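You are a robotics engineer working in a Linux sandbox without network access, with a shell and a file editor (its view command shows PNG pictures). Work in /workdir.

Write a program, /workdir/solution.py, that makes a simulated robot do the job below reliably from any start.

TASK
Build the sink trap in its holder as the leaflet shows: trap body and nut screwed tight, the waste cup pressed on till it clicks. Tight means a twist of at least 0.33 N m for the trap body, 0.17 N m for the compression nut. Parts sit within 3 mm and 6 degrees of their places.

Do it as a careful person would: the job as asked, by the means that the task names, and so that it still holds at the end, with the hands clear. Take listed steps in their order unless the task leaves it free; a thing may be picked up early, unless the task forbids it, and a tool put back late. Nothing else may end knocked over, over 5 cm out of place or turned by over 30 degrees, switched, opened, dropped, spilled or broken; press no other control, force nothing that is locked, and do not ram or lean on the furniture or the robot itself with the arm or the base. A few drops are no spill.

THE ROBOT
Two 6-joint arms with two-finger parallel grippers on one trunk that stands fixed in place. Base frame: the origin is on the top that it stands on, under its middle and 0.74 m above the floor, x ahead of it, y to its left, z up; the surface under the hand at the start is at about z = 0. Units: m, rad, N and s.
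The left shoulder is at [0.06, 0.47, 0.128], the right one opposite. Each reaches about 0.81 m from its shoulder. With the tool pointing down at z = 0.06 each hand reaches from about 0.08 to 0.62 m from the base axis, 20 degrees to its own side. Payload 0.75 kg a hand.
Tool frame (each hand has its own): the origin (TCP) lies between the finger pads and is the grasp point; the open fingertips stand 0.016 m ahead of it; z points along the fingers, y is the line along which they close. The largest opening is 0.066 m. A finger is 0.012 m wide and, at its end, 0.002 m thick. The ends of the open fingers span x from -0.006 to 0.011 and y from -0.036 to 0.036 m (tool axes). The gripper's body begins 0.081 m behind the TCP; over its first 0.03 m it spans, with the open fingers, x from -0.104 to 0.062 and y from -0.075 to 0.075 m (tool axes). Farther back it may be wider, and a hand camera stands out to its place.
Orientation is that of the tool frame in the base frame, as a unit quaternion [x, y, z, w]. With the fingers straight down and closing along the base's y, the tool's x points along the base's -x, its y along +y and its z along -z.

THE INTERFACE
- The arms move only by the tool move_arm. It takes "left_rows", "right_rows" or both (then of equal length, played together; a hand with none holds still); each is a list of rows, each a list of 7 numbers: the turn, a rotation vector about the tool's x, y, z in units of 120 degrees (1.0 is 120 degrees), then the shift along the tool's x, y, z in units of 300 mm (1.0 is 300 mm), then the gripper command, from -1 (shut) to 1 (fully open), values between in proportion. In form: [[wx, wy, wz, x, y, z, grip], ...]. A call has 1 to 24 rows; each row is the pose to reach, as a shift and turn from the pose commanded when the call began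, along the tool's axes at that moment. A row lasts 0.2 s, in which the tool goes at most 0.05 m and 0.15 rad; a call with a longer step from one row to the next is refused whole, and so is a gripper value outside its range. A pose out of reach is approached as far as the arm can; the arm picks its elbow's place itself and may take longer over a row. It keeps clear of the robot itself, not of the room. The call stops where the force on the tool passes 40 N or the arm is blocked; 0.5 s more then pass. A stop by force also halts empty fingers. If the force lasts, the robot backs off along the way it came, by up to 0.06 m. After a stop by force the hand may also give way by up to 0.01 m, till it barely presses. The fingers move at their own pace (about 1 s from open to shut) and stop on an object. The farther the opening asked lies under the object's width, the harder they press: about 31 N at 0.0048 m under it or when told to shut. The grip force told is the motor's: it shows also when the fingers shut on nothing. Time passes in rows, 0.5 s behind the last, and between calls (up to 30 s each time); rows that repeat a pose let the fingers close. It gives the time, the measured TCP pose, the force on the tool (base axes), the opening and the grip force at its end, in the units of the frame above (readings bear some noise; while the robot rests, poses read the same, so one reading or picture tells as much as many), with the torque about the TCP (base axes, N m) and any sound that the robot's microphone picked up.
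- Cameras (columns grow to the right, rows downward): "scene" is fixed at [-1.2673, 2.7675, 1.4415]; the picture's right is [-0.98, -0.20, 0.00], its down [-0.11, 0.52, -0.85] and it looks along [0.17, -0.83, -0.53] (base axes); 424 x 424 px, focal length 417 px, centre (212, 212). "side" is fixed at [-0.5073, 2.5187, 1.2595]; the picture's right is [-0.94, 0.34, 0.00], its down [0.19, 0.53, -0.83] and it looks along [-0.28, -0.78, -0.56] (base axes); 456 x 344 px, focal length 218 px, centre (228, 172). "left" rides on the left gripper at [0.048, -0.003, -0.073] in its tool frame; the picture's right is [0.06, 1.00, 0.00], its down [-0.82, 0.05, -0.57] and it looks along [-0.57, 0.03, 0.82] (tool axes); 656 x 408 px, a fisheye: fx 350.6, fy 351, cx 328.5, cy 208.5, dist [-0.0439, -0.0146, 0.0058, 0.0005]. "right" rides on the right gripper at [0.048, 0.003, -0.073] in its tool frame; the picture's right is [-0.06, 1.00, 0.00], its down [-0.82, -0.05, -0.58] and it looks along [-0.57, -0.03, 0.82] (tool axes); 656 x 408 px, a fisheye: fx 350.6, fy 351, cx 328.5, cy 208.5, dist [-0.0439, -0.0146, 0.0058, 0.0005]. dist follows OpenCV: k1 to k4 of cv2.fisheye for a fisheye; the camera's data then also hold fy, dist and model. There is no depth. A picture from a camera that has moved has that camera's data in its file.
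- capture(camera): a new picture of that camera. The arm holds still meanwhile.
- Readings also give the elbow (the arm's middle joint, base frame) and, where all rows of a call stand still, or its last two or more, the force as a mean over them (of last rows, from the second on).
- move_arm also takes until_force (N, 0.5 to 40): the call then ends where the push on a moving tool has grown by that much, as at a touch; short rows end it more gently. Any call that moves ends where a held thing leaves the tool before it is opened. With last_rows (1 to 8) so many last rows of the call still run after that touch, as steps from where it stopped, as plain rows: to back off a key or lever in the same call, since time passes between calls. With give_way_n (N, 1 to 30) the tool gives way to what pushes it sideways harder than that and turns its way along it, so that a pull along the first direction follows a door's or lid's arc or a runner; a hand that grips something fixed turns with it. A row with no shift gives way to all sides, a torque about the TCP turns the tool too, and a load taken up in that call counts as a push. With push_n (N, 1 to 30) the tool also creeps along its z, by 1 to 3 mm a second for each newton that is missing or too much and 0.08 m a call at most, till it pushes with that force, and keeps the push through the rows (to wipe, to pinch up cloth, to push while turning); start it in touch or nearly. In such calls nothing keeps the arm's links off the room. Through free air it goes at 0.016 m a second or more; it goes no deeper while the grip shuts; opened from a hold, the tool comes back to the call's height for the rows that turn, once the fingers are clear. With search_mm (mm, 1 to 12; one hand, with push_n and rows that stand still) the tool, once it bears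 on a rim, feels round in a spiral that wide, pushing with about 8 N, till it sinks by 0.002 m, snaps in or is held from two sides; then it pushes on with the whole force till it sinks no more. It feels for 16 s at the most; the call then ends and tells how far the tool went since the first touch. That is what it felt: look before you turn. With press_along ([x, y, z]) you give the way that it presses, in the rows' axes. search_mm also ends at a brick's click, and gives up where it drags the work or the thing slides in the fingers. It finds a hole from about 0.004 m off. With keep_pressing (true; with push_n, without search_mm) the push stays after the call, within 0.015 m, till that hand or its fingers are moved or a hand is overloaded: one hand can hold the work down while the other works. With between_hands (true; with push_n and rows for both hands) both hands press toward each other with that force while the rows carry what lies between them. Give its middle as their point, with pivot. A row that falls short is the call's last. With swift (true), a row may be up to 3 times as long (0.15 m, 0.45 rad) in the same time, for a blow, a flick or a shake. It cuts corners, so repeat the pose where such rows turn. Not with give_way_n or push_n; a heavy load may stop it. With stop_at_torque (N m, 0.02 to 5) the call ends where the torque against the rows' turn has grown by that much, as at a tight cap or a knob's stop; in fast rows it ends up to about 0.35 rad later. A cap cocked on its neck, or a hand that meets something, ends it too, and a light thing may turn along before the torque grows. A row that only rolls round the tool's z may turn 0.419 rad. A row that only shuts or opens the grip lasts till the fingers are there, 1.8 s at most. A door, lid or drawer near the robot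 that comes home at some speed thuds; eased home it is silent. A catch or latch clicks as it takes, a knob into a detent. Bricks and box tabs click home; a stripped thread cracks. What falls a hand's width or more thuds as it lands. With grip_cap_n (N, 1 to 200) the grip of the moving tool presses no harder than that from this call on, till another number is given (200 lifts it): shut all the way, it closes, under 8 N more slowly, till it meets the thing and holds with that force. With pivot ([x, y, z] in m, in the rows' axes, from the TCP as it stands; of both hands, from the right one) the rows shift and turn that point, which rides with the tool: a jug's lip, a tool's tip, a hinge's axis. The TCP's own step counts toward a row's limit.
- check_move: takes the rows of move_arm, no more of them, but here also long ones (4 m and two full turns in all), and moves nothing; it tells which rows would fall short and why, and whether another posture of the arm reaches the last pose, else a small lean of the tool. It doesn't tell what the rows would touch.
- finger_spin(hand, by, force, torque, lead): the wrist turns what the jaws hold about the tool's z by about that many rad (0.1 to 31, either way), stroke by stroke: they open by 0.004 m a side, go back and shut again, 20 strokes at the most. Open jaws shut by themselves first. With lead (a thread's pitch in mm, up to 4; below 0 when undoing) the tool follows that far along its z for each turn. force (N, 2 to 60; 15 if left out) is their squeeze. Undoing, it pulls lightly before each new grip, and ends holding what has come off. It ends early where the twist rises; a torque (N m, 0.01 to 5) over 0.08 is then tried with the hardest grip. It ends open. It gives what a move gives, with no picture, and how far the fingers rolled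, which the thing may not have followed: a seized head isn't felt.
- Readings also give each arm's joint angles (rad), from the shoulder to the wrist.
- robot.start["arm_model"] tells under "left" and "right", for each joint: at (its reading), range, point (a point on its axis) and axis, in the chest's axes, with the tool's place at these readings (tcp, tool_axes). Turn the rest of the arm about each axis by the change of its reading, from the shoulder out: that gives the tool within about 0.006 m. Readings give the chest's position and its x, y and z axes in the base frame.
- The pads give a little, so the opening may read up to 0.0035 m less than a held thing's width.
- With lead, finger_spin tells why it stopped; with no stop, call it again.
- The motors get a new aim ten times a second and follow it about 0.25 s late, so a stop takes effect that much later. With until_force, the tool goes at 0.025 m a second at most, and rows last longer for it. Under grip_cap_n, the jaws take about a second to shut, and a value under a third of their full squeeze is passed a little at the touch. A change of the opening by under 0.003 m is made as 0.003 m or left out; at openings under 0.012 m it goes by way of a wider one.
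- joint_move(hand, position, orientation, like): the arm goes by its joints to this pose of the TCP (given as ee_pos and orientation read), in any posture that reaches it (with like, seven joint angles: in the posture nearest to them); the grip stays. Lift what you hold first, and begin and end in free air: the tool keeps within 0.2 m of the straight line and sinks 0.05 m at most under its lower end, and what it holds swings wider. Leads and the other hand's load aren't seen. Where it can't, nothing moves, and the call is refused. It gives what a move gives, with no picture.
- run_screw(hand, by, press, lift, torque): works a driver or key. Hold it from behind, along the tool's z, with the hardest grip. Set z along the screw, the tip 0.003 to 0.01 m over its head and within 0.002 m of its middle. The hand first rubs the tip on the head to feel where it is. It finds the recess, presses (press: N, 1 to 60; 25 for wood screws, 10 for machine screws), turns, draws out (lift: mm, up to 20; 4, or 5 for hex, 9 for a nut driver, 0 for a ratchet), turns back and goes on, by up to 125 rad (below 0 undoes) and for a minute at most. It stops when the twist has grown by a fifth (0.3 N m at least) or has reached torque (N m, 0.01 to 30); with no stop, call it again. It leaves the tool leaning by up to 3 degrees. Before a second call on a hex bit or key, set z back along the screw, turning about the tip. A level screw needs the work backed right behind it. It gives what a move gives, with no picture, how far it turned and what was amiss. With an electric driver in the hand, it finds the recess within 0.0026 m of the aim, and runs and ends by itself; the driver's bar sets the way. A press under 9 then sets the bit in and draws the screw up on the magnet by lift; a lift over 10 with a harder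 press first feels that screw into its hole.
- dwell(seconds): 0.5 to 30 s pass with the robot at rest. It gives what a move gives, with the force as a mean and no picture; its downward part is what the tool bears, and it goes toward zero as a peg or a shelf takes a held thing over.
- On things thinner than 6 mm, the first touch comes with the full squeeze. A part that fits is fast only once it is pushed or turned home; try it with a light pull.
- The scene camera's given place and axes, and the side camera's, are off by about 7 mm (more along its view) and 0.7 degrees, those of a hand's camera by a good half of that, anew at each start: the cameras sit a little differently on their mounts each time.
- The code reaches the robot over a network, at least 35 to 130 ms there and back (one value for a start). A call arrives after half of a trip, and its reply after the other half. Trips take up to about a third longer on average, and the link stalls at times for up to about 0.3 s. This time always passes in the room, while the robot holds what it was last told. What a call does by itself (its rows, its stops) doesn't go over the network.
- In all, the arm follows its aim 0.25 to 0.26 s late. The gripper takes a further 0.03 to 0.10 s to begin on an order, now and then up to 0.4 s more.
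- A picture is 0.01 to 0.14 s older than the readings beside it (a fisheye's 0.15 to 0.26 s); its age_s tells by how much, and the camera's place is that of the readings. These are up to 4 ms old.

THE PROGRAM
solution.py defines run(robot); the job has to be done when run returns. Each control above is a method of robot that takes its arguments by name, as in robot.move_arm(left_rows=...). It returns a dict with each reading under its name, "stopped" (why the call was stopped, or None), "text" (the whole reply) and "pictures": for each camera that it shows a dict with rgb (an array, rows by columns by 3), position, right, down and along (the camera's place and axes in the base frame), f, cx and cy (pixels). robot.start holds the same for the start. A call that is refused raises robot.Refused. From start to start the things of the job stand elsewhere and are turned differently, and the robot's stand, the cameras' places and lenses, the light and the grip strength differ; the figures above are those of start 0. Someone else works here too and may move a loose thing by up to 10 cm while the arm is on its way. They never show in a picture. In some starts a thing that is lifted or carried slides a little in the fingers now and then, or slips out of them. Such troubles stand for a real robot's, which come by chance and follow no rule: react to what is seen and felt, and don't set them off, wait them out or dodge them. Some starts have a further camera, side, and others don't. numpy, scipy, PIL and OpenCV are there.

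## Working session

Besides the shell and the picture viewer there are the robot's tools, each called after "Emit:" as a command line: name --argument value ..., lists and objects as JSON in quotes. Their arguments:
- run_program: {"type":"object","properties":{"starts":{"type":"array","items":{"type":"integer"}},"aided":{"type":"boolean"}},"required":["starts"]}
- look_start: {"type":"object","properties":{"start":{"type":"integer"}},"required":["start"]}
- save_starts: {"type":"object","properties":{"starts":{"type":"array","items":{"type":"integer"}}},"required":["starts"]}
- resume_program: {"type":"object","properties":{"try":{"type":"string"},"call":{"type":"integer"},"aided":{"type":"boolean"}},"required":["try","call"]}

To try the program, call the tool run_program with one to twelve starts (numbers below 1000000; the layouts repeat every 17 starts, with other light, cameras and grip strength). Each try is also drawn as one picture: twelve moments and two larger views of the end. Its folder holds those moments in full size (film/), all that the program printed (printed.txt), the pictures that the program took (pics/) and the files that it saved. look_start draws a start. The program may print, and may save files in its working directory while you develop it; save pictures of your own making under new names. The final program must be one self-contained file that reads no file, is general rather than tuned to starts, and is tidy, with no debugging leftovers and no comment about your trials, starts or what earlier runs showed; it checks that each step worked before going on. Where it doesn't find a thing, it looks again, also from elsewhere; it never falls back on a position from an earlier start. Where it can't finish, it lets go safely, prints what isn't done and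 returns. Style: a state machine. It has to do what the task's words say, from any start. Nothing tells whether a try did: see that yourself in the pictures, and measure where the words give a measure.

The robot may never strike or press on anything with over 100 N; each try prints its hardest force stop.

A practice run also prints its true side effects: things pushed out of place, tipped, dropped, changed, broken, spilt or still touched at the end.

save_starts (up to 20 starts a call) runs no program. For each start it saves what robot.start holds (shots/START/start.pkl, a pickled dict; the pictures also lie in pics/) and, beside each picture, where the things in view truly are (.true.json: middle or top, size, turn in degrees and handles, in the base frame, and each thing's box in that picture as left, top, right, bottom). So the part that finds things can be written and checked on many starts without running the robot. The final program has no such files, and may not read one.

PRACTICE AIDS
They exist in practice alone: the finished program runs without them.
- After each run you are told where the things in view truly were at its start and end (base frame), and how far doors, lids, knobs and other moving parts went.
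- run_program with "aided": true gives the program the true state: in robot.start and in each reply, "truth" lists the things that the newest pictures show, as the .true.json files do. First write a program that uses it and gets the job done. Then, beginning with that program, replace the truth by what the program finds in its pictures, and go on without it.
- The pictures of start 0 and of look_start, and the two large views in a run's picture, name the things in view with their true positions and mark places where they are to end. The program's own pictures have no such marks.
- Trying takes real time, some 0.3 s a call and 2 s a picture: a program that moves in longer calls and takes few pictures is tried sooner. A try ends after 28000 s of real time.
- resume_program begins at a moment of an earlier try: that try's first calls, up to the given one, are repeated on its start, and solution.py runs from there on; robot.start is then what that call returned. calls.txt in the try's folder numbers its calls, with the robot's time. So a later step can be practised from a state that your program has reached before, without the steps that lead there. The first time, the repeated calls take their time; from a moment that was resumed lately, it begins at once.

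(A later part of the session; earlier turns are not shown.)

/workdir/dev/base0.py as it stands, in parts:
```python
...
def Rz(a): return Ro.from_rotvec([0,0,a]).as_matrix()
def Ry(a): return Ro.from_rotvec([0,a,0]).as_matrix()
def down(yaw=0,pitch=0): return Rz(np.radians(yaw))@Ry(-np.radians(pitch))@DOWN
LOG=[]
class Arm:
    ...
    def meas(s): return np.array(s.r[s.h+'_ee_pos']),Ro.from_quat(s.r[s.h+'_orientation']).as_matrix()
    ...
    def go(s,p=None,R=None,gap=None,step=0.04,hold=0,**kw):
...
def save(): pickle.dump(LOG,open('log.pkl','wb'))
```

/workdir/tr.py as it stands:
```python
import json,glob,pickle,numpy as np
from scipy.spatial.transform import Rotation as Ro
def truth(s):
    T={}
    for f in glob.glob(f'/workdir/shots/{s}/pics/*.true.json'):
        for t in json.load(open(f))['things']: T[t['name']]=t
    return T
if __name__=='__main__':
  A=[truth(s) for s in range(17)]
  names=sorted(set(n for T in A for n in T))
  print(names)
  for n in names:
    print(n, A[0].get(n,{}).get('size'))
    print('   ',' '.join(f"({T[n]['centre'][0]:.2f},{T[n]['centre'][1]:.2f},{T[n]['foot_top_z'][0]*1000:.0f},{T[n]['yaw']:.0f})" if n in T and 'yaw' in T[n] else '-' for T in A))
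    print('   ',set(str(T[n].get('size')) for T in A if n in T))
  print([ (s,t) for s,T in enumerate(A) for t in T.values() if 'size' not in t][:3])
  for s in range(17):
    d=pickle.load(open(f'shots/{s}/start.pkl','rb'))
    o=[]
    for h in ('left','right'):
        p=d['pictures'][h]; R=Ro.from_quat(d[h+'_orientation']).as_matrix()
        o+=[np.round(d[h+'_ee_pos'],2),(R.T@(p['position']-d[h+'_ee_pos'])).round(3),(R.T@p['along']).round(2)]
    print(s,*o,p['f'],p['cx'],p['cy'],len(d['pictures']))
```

View /tmp/a.png

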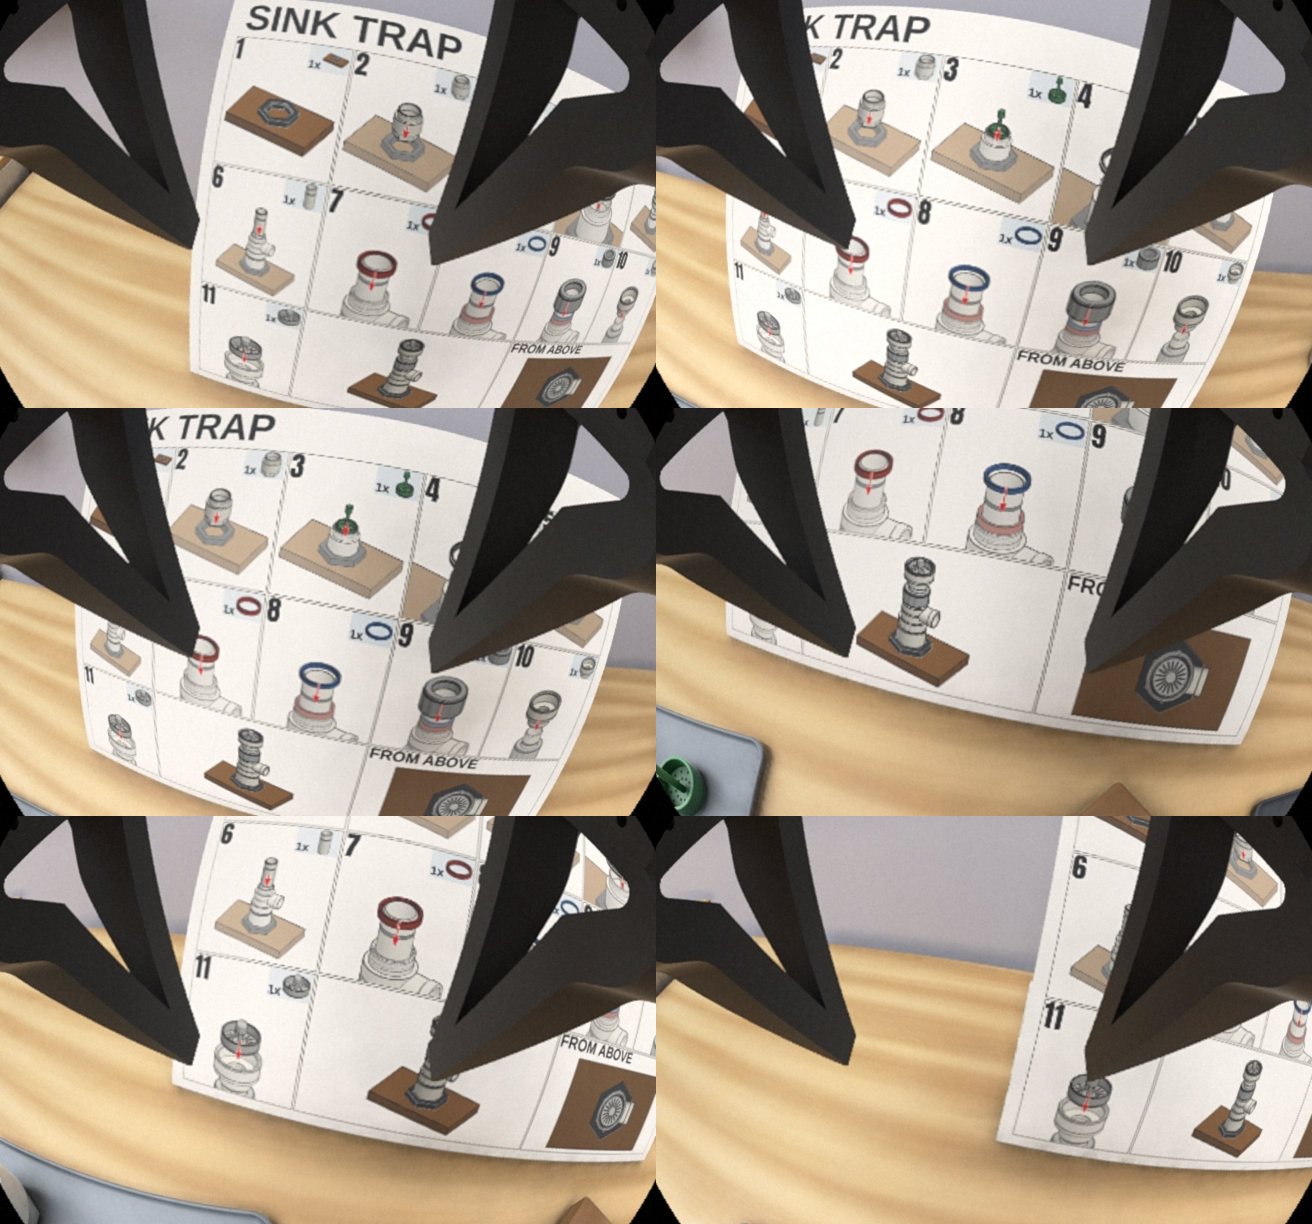

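View /workdir/runs/003_start0/film.png

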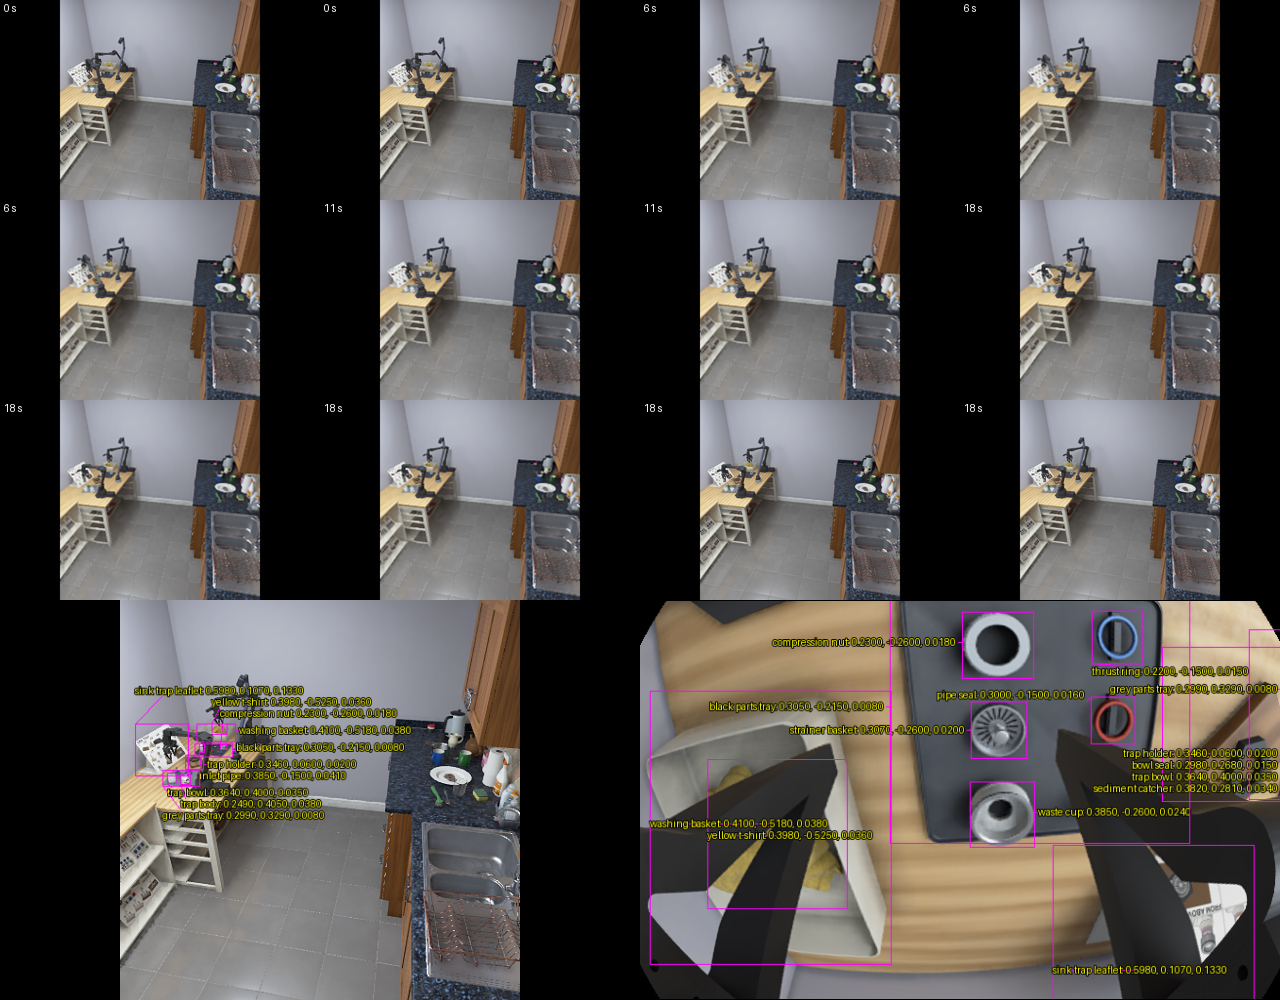

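```bash
cd /workdir; cat > dev/k0.py <<'E'
import pickle,numpy as np,sys,json,cv2
sys.path.insert(0,'/workdir')
from tr import truth
from scipy.spatial.transform import Rotation as Ro
from scipy.optimize import least_squares
np.set_printoptions(precision=4,suppress=True,linewidth=200)
def zero(m):
    P=np.array(m['point']+[m['tcp']]);A=np.array(m['axis']);T=np.array(m['tool_axes']).T
    for j in range(7):
        if j==2: continue
        R=Ro.from_rotvec(-A[j]/np.linalg.norm(A[j])*m['at'][j]).as_matrix()
        P[j+1:]=(P[j+1:]-P[j])@R.T+P[j];A[j+1:]=A[j+1:]@R.T;T=R@T
    return P,A,T
for s in (0,5):
  d=pickle.load(open(f'/workdir/shots/{s}/start.pkl','rb'))
  for h in ('left','right'):
    P,A,T=zero(d['arm_model'][h]); print(h);print(np.hstack([P[:7],A]),P[7]);print(T.ravel())
def proj(X,p,C,R):
    x=(X-C)@R; r=np.hypot(x[:,0],x[:,1]); th=np.arctan2(r,x[:,2]); k=p['dist']
    t=th*(1+k[0]*th**2+k[1]*th**4+k[2]*th**6+k[3]*th**8)
    return np.c_[p['cx']+p['f']*t*x[:,0]/r,p['cy']+p['fy']*t*x[:,1]/r]
for s in range(17):
  d=pickle.load(open(f'/workdir/shots/{s}/start.pkl','rb'))
  o=''
  for h in ('left','right'):
    p=d['pictures'][h]; th=[t for t in json.load(open(f'/workdir/shots/{s}/pics/000_{h}.true.json'))['things'] if 'box' in t and 'size' in t and t['size'][0]<0.21 and t['box'][0]>20 and t['box'][2]<640 and t['name']!='trap body']
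    R0=np.c_[p['right'],p['down'],p['along']]
    def res(x):
        r=[]
        for t in th:
            c=np.array([[i,j,k] for i in(-.5,.5) for j in(-.5,.5) for k in(-.5,.5)])*t['size']
            c=Ro.from_euler('z',t['yaw'],degrees=True).apply(c)+t['centre']
            u=proj(c,p,p['position']+x[:3],Ro.from_rotvec(x[3:]).as_matrix()@R0)
            r+=list(np.r_[u.min(0),u.max(0)]-t['box'])
        return r
    f=least_squares(res,np.zeros(6),loss='soft_l1',x_scale=0.01)
    o+=f" | {len(th)} {np.round(f.x[:3]*1000,1)} {np.round(np.degrees(f.x[3:]),1)} {np.std(f.fun):.1f}"
  c=truth(s)['trap holder']['centre']
  print(s,o,'reach %.3f %.3f'%(np.hypot(c[0]-.06,c[1]-.47),np.hypot(c[0]-.06,c[1]+.47)))
E
python3 dev/k0.py
```

```text
left
[[ 0.06    0.47   -0.048   0.      0.     -1.    ]
 [ 0.06    0.47    0.     -0.0001  1.      0.    ]
 [ 0.06    0.47    0.      0.      0.      0.    ]
 [ 0.1195  0.47    0.3    -0.0001  1.     -0.    ]
 [ 0.1195  0.4699  0.5001  0.0001  0.0001 -1.    ]
 [ 0.1194  0.47    0.6001 -0.0001  1.      0.    ]
 [ 0.1195  0.47    0.7049  0.     -0.     -1.    ]] [0.1194 0.47   0.7999]
[ 1.      0.0007 -0.0008 -0.0007  1.      0.      0.0009  0.0001  1.    ]
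right
[[ 0.06   -0.47   -0.048   0.      0.      1.    ]
 [ 0.06   -0.47    0.      0.      1.      0.    ]
 [ 0.06   -0.47    0.      0.      0.      0.    ]
 [ 0.1196 -0.47    0.3     0.      1.     -0.    ]
 [ 0.1195 -0.47    0.5     0.     -0.      1.    ]
 [ 0.1195 -0.47    0.6    -0.      1.      0.0001]
 [ 0.1195 -0.47    0.7047  0.0001 -0.0001  1.    ]] [ 0.1195 -0.4701  0.7997]
[ 1.     -0.0008 -0.0007  0.0007  1.     -0.0001  0.0007  0.0002  1.    ]
left
[[ 0.06    0.47   -0.048   0.      0.     -1.    ]
 [ 0.06    0.47    0.      0.      0.9999  0.    ]
 [ 0.06    0.47    0.      0.      0.      0.    ]
 [ 0.1195  0.47    0.3     0.      0.9999 -0.    ]
 [ 0.1196  0.47    0.5001 -0.0001  0.0001 -1.    ]
 [ 0.1196  0.47    0.6001 -0.      1.     -0.    ]
 [ 0.1196  0.47    0.7048 -0.0002  0.     -1.    ]] [0.1196 0.47   0.7998]
[ 1.      0.0007 -0.0006 -0.0008  1.     -0.      0.0007 -0.      1.    ]
right
[[ 0.06   -0.47   -0.048   0.      0.      1.    ]
 [ 0.06   -0.47    0.      0.0001  1.      0.    ]
 [ 0.06   -0.47    0.      0.      0.      0.    ]
 [ 0.1195 -0.47    0.3     0.0001  1.     -0.    ]
 [ 0.1195 -0.47    0.5001 -0.0001  0.0001  1.    ]
 [ 0.1195 -0.47    0.6     0.0001  1.     -0.0001]
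 [ 0.1194 -0.47    0.7047 -0.0002  0.      1.    ]] [ 0.1194 -0.47    0.7998]
[ 1.     -0.0007 -0.001   0.0007  1.      0.      0.001   0.      1.    ]
0  | 4 [ 24.7 -14.5   1.2] [-2.9  5.3  5.7] 6.4 | 7 [3.7 8.9 2.7] [-0.1  1.4 -2.3] 6.6 reach 0.500 0.602
1  | 4 [ 50.3 -26.2 -26.2] [6.4 9.2 2.3] 13.7 | 6 [-0.1 -9.1 10.8] [ 1.5 -2.1 -1.5] 3.0 reach 0.544 0.501
2  | 7 [-28.1  -8.9 -12.9] [ 4.  -7.1 -1.5] 6.7 | 8 [ 33.9 -14.9  32.2] [-0.3  6.6 -2. ] 8.0 reach 0.532 0.645
3  | 7 [ 13.  -34.4   2.4] [ 4.4 -2.  -1.2] 17.1 | 6 [-7.  -8.   0.9] [ 1.7 -2.3 -0.7] 7.6 reach 0.411 0.567
4  | 4 [-26.2 -12.1  -5. ] [ 4.  -4.7  1. ] 5.9 | 9 [-39.9   5.   13.8] [-1.1 -4.  -2.6] 7.8 reach 0.509 0.515
5  | 4 [ 28.9 -12.   11.8] [1.9 5.2 2.3] 6.5 | 9 [-25.5   8.5  12.5] [-2.  -4.6 -1.4] 8.3 reach 0.501 0.594
6  | 7 [-20.1 -11.   12.1] [-1.  -0.2  1.6] 4.7 | 7 [-54.   32.8 -22.6] [ -8.7 -10.9  -2.4] 13.1 reach 0.443 0.579
7  | 5 [ 13.5 -19.5  -1.4] [1.4 2.8 0.4] 9.5 | 6 [ 27.5  13.5 -12.8] [-1.1  6.8 -5.1] 6.5 reach 0.521 0.530
8  | 4 [-121.1  -12.2  -33.4] [  3.5 -21.4  -1.1] 9.4 | 8 [-13.3   5.8   2.4] [ 1.5 -1.8 -3.5] 7.2 reach 0.557 0.552
9  | 4 [ 59.9 -50.2 -13.2] [ 8.1 10.9  0.4] 12.9 | 9 [-21.3  10.9   9.9] [ 2.  -0.8 -5.5] 7.2 reach 0.482 0.594
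10  | 4 [-17.6 -19.5  -5.9] [ 2.2 -5.7  2.4] 8.3 | 4 [ 89.7  71.5 -42.6] [-8.7 22.4 -3.1] 13.3 reach 0.492 0.536
11  | 5 [-184.8   38.7  -47.9] [ -6.3 -38.8  -4.7] 13.7 | 6 [22.7 16.6 -7. ] [-4.3  3.1  4.6] 5.1 reach 0.536 0.442
12  | 4 [-105.7    8.5  -52.3] [  0.3 -21.7   0.3] 11.0 | 6 [ 4.2 -5.7 -5.2] [1.5 1.3 5. ] 12.8 reach 0.538 0.500
13  | 4 [-67.5 -18.9  -8.9] [  0.1 -13.8   0.5] 7.6 | 6 [10.6 -1.8  2.9] [-2.8 -1.2  1.9] 3.1 reach 0.466 0.602
14  | 5 [ 91.4 -26.7   7.9] [ 0.5 15.2  0.7] 8.6 | 7 [-3.   6.9  0.1] [-1.  -1.  -0.9] 7.1 reach 0.504 0.590
15  | 4 [-34.5  -7.9 -15.2] [ 3.7 -8.9 -0.4] 7.6 | 8 [-5.3  7.5  0.8] [ 1.1 -4.  -1.5] 9.5 reach 0.556 0.586
16  | 5 [-10.7 -12.8  17.5] [-0.5  3.4  4.6] 20.9 | 6 [ 8.  -1.2 -0.9] [ 0.   0.1 -4.5] 7.3 reach 0.544 0.491
```

```bash
cd /workdir; cat >> dev/base0.py <<'E'
SH={'left':np.array([.06,.47,.128]),'right':np.array([.06,-.47,.128])}
SG={'left':-1,'right':1}
L1=np.hypot(.0595,.3);A1=np.arctan2(.0595,.3);L2=.3;L3=.1998
def fk(h,q):
    s=SG[h]; R=Rz(s*q[0])@Ry(q[1]); p=SH[h]+R@[.0595,0,.3]
    R=R@Ry(q[3]); p=p+R@[0,0,L2]; R=R@Rz(s*q[4])@Ry(q[5])@Rz(s*q[6])
    return p+R@[0,0,L3],R
def ik(h,p,R):
    s=SG[h]; w=p-R[:,2]*L3-SH[h]; d=np.linalg.norm(w)
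    if d>L1+L2-0.004 or d<0.1: return None
    a=np.arctan2(w[1],w[0]); e=np.arccos((d*d-L1*L1-L2*L2)/(2*L1*L2))
    q1=np.arctan2(np.hypot(w[0],w[1]),w[2])-np.arctan2(L2*np.sin(e),L1+L2*np.cos(e))-A1; q3=e+A1
    M=(Rz(a)@Ry(q1+q3)).T@R
    q5=np.arccos(np.clip(M[2,2],-1,1)); q4=np.arctan2(M[1,2],M[0,2]); q6=np.arctan2(M[2,1],-M[2,0])
    q=np.array([s*a,q1,0,q3,s*q4,q5,s*q6])
    if q5>2.17 or abs(q6)>3.0 or abs(q4)>3 or q1>1.2 or q1<-1.8: return None
    return q
CAMP=np.array([.048,0,-.073]);CAMD=np.array([-.57,0,.82])
def view(target,dist,R):
    return np.array(target)-R@(CAMD*dist+CAMP)
E
cat dev/base0.py > solution.py; cat >> solution.py <<'E'
def run(robot):
    T={t['name']:t for t in robot.start['truth']}
    A={h:Arm(robot,h) for h in SH}
    LOG.append(('start',robot.start))
    A['right'].go([0.25,-0.3,0.22],down())
    for h,names in (('left',['trap bowl','sediment catcher','bowl seal','trap body','trap holder']),('right',['inlet pipe','pipe seal','thrust ring','compression nut','strainer basket','waste cup'])):
        a=A[h]
        for n in names:
            c=np.array(T[n]['centre']); az=np.degrees(np.arctan2(*(c-SH[h])[1::-1]))
            for k,(yaw,pitch,dist) in enumerate([(az,-30,.18),(az+50,0,.19),(az-50,0,.19),(az,20,.2)]):
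                R=down(yaw,pitch); p=view(c,dist,R); p[2]=max(p[2],.115)
                if ik(h,p,R) is None: print('no',n,k); continue
                a.go(p,R); print(n,k,(a.meas()[0]-p).round(4),Ro.from_matrix(a.meas()[1]@R.T).as_rotvec(degrees=True).round(2),a.r[h+'_wrist_force'])
                a.r=robot.dwell(seconds=0.5)
                r=robot.capture(camera=h); r.update({k:v for k,v in a.r.items() if k not in r}); LOG.append((n+str(k),r))
        a.go([a.p[0],a.p[1],.22],down()); a.go([.25,-.3*SG[h],.22])
    save()
E
```

```text
(no output)
```

Emit:
run_program --starts '[0]' --aided true

```text
start 0: the program ran to its end; ended at 161 s after 134 calls; force stops 0; side effects: none; picture: runs/004_start0/film.png
truly, at the start (base frame, m): trap holder middle [0.346, 0.06, 0.02], turned 132.0 degrees; trap bowl middle [0.364, 0.4, 0.035], turned -81.0 degrees; sediment catcher middle [0.382, 0.281, 0.034], turned -81.0 degrees; bowl seal middle [0.298, 0.268, 0.015], turned -81.0 degrees; inlet pipe middle [0.385, -0.15, 0.041], turned -90.0 degrees; pipe seal middle [0.3, -0.15, 0.016], turned -90.0 degrees; thrust ring middle [0.22, -0.15, 0.015], turned -90.0 degrees; strainer basket middle [0.307, -0.26, 0.02], turned -90.0 degrees; trap body middle [0.249, 0.405, 0.038], turned 146.0 degrees; compression nut middle [0.23, -0.26, 0.018], turned -90.0 degrees; waste cup middle [0.385, -0.26, 0.024], turned -90.0 degrees; grey parts tray middle [0.299, 0.329, 0.008], turned -81.0 degrees; black parts tray middle [0.305, -0.215, 0.008], turned -90.0 degrees; sink trap leaflet middle [0.598, 0.107, 0.133], turned -94.0 degrees
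truly, at the end (base frame, m): trap holder middle [0.346, 0.06, 0.02], turned 132.0 degrees; trap bowl middle [0.364, 0.4, 0.035], turned -81.0 degrees; sediment catcher middle [0.382, 0.281, 0.034], turned -81.0 degrees; bowl seal middle [0.298, 0.268, 0.015], turned -81.0 degrees; inlet pipe middle [0.385, -0.15, 0.041], turned -90.0 degrees; pipe seal middle [0.3, -0.15, 0.016], turned -90.0 degrees; thrust ring middle [0.22, -0.15, 0.015], turned -90.0 degrees; strainer basket middle [0.307, -0.26, 0.02], turned -90.0 degrees; trap body middle [0.249, 0.405, 0.038], turned 146.0 degrees; compression nut middle [0.23, -0.26, 0.018], turned -90.0 degrees; waste cup middle [0.385, -0.26, 0.024], turned -90.0 degrees; grey parts tray middle [0.299, 0.329, 0.008], turned -81.0 degrees; black parts tray middle [0.305, -0.215, 0.008], turned -90.0 degrees; yellow t-shirt middle [0.398, -0.525, 0.036], its own corners (two of the hem, then the upper outer ends) [[0.363, -0.469, 0.006], [0.377, -0.509, 0.006], [0.348, -0.604, 0.009], [0.491, -0.488, 0.005]], the middle of its top edge [0.444, -0.605, 0.013], 25% lying open; washing basket middle [0.41, -0.518, 0.038], turned -180.0 degrees; sink trap leaflet middle [0.598, 0.107, 0.133], turned -94.0 degrees
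64 -0.04 -0.27] [-5.5, 0.9, -1.5]
trap body 1 [ 0.0007 -0.0014  0.0016] [-0.5   0.1  -0.28] [5.4, -2.3, 2.7]
trap body 2 [-0.0042 -0.0015 -0.0017] [-0.63  0.29  0.07] [-4.0, 0.2, -1.4]
trap body 3 [ 0.0024 -0.002   0.002 ] [-0.98 -0.63  0.  ] [3.0, -1.0, 1.9]
no trap holder 0
trap holder 1 [0.0018 0.0033 0.0012] [ 0.43 -0.59  0.06] [-3.8, 7.2, -3.3]
trap holder 2 [-0.0016 -0.0001 -0.0009] [ 0.41  0.03 -0.1 ] [-3.5, 4.5, -1.9]
trap holder 3 [ 0.0008 -0.0005 -0.0038] [ 0.7   0.14 -0.32] [5.9, -7.8, -1.1]
inlet pipe 0 [ 0.0006 -0.0007  0.0014] [ 0.22 -0.01 -0.22] [-10.4, -10.5, -2.2]
inlet pipe 1 [ 0.0002  0.0002 -0.0055] [-0.35  0.63 -0.1 ] [7.6, 5.9, 0.6]
inlet pipe 2 [ 0.0003 -0.0019 -0.0045] [-0.33  0.36  0.29] [2.1, 2.7, -0.3]
inlet pipe 3 [-0.0009  0.0011 -0.001 ] [-0.27  0.09  0.06] [5.0, 4.9, 0.1]
pipe seal 0 [-0.0001 -0.0011  0.0017] [ 0.55 -0.48 -0.2 ] [-5.0, -6.8, -1.7]
pipe seal 1 [-0.0004  0.0012 -0.0025] [-0.5   0.11 -0.06] [5.3, 6.8, -0.1]
pipe seal 2 [ 0.     -0.0019 -0.0022] [-0.35  0.22  0.08] [0.5, 1.4, -2.5]
pipe seal 3 [0.0006 0.0009 0.0001] [-0.4  -0.16 -0.01] [3.7, 4.7, 0.7]
thrust ring 0 [ 0.0016 -0.0017  0.0022] [ 0.15 -0.49 -0.07] [-2.7, -6.7, 0.3]
thrust ring 1 [-0.0001  0.0011  0.    ] [-0.38 -0.16 -0.02] [4.0, 6.2, 0.3]
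thrust ring 2 [ 0.0001 -0.0033 -0.0018] [-0.33 -0.15  0.  ] [-1.2, -4.5, -2.8]
thrust ring 3 [0.0007 0.001  0.001 ] [-0.28 -0.47 -0.09] [2.4, 6.2, 1.0]
compression nut 0 [-0.0015 -0.0006  0.0012] [ 0.67 -0.5   0.42] [-3.6, -4.9, -2.0]
compression nut 1 [ 0.0001 -0.      0.0012] [ 0.28 -0.38 -0.14] [3.7, 3.5, 0.7]
compression nut 2 [-0.0004 -0.0025 -0.0007] [ 0.12 -0.11  0.14] [-2.9, -4.7, -1.6]
STOP stopped in row 6 (right hand): the arm was blocked (upper arm on something outside); the commanded pose is now the measured one
compression nut 3 [-0.003   0.0357 -0.0031] [ -5.26   9.75 -24.38] [-0.9, -1.1, -5.2]
strainer basket 0 [-0.002   0.002   0.0021] [ 0.53 -0.31 -0.03] [-5.0, -3.3, -1.2]
strainer basket 1 [0.0021 0.0028 0.0012] [-0.08  0.08 -0.21] [6.0, 5.2, 0.2]
strainer basket 2 [0.0009 0.0004 0.0015] [-0.02 -0.23 -0.01] [-1.9, -1.6, -1.8]
strainer basket 3 [0.0019 0.0038 0.0039] [ 0.15 -0.46  0.15] [3.4, 4.0, 2.0]
waste cup 0 [-0.0017  0.005   0.0047] [ 0.83 -0.26  0.37] [-6.8, -4.4, -0.5]
waste cup 1 [ 0.0026  0.0038 -0.0001] [-0.05  0.57 -0.16] [6.9, 4.5, 0.8]
waste cup 2 [-0.0005  0.0012 -0.0002] [-0.19  0.26 -0.  ] [-0.6, -1.0, -3.4]
waste cup 3 [0.0021 0.004  0.002 ] [-0.11 -0.1   0.04] [4.1, 4.7, -0.5]
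```

```bash
cd /workdir; cat > dev/u.py <<'E'
import pickle,cv2,numpy as np,sys,glob,json,os
sys.path.insert(0,'/workdir');sys.path.insert(0,'/workdir/dev')
from tr import truth
from scipy.spatial.transform import Rotation as Ro
from scipy.optimize import least_squares
np.set_printoptions(precision=4,suppress=True,linewidth=200)
def load(run): return pickle.load(open(glob.glob(f'/workdir/runs/{int(run):03d}_*/log.pkl')[0],'rb'))
def pic(r): return list(r['pictures'].values())[0]
def grid(ims,n,path='/tmp/a.png'):
    ims=list(ims)
    while len(ims)%n: ims.append(np.zeros_like(ims[0]))
    cv2.imwrite(path,np.vstack([np.hstack(ims[i:i+n]) for i in range(0,len(ims),n)])[:,:,::-1])
def lab(im,t):
    im=np.ascontiguousarray(im); cv2.putText(im,t,(3,14),0,.45,(255,255,0),1); return im
E
python3 -c "
from dev.u import *
L=load(4)[1:]
for n,r in L:
    if n.startswith('compr'): print(n,r['right_joint angles'],r['right_elbow'])
im=[lab(cv2.resize(pic(r)['rgb'][108:308,228:428][::-1,::-1],None,fx=1.75,fy=1.75,interpolation=cv2.INTER_CUBIC),n) for n,r in L]
k=[i for i,(n,r) in enumerate(L) if n=='inlet pipe0'][0]
grid(im[:k],4);grid(im[k:],4,'/tmp/b.png')
"
```

```text
compression nut0 [0.892, 0.094, 0.0, 1.929, 0.0, 1.634, -0.002] [0.115, -0.4021, 0.4209]
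compression nut1 [0.695, -0.335, 0.0, 2.3, 0.0, 1.169, -1.066] [0.027, -0.4969, 0.4311]
compression nut2 [1.084, -0.339, 0.0, 2.307, 0.0, 1.169, 1.063] [0.0398, -0.508, 0.4309]
compression nut3 [1.075, -0.552, 0.0, 2.482, -0.075, 1.063, 0.649] [0.009, -0.5641, 0.4149]
```

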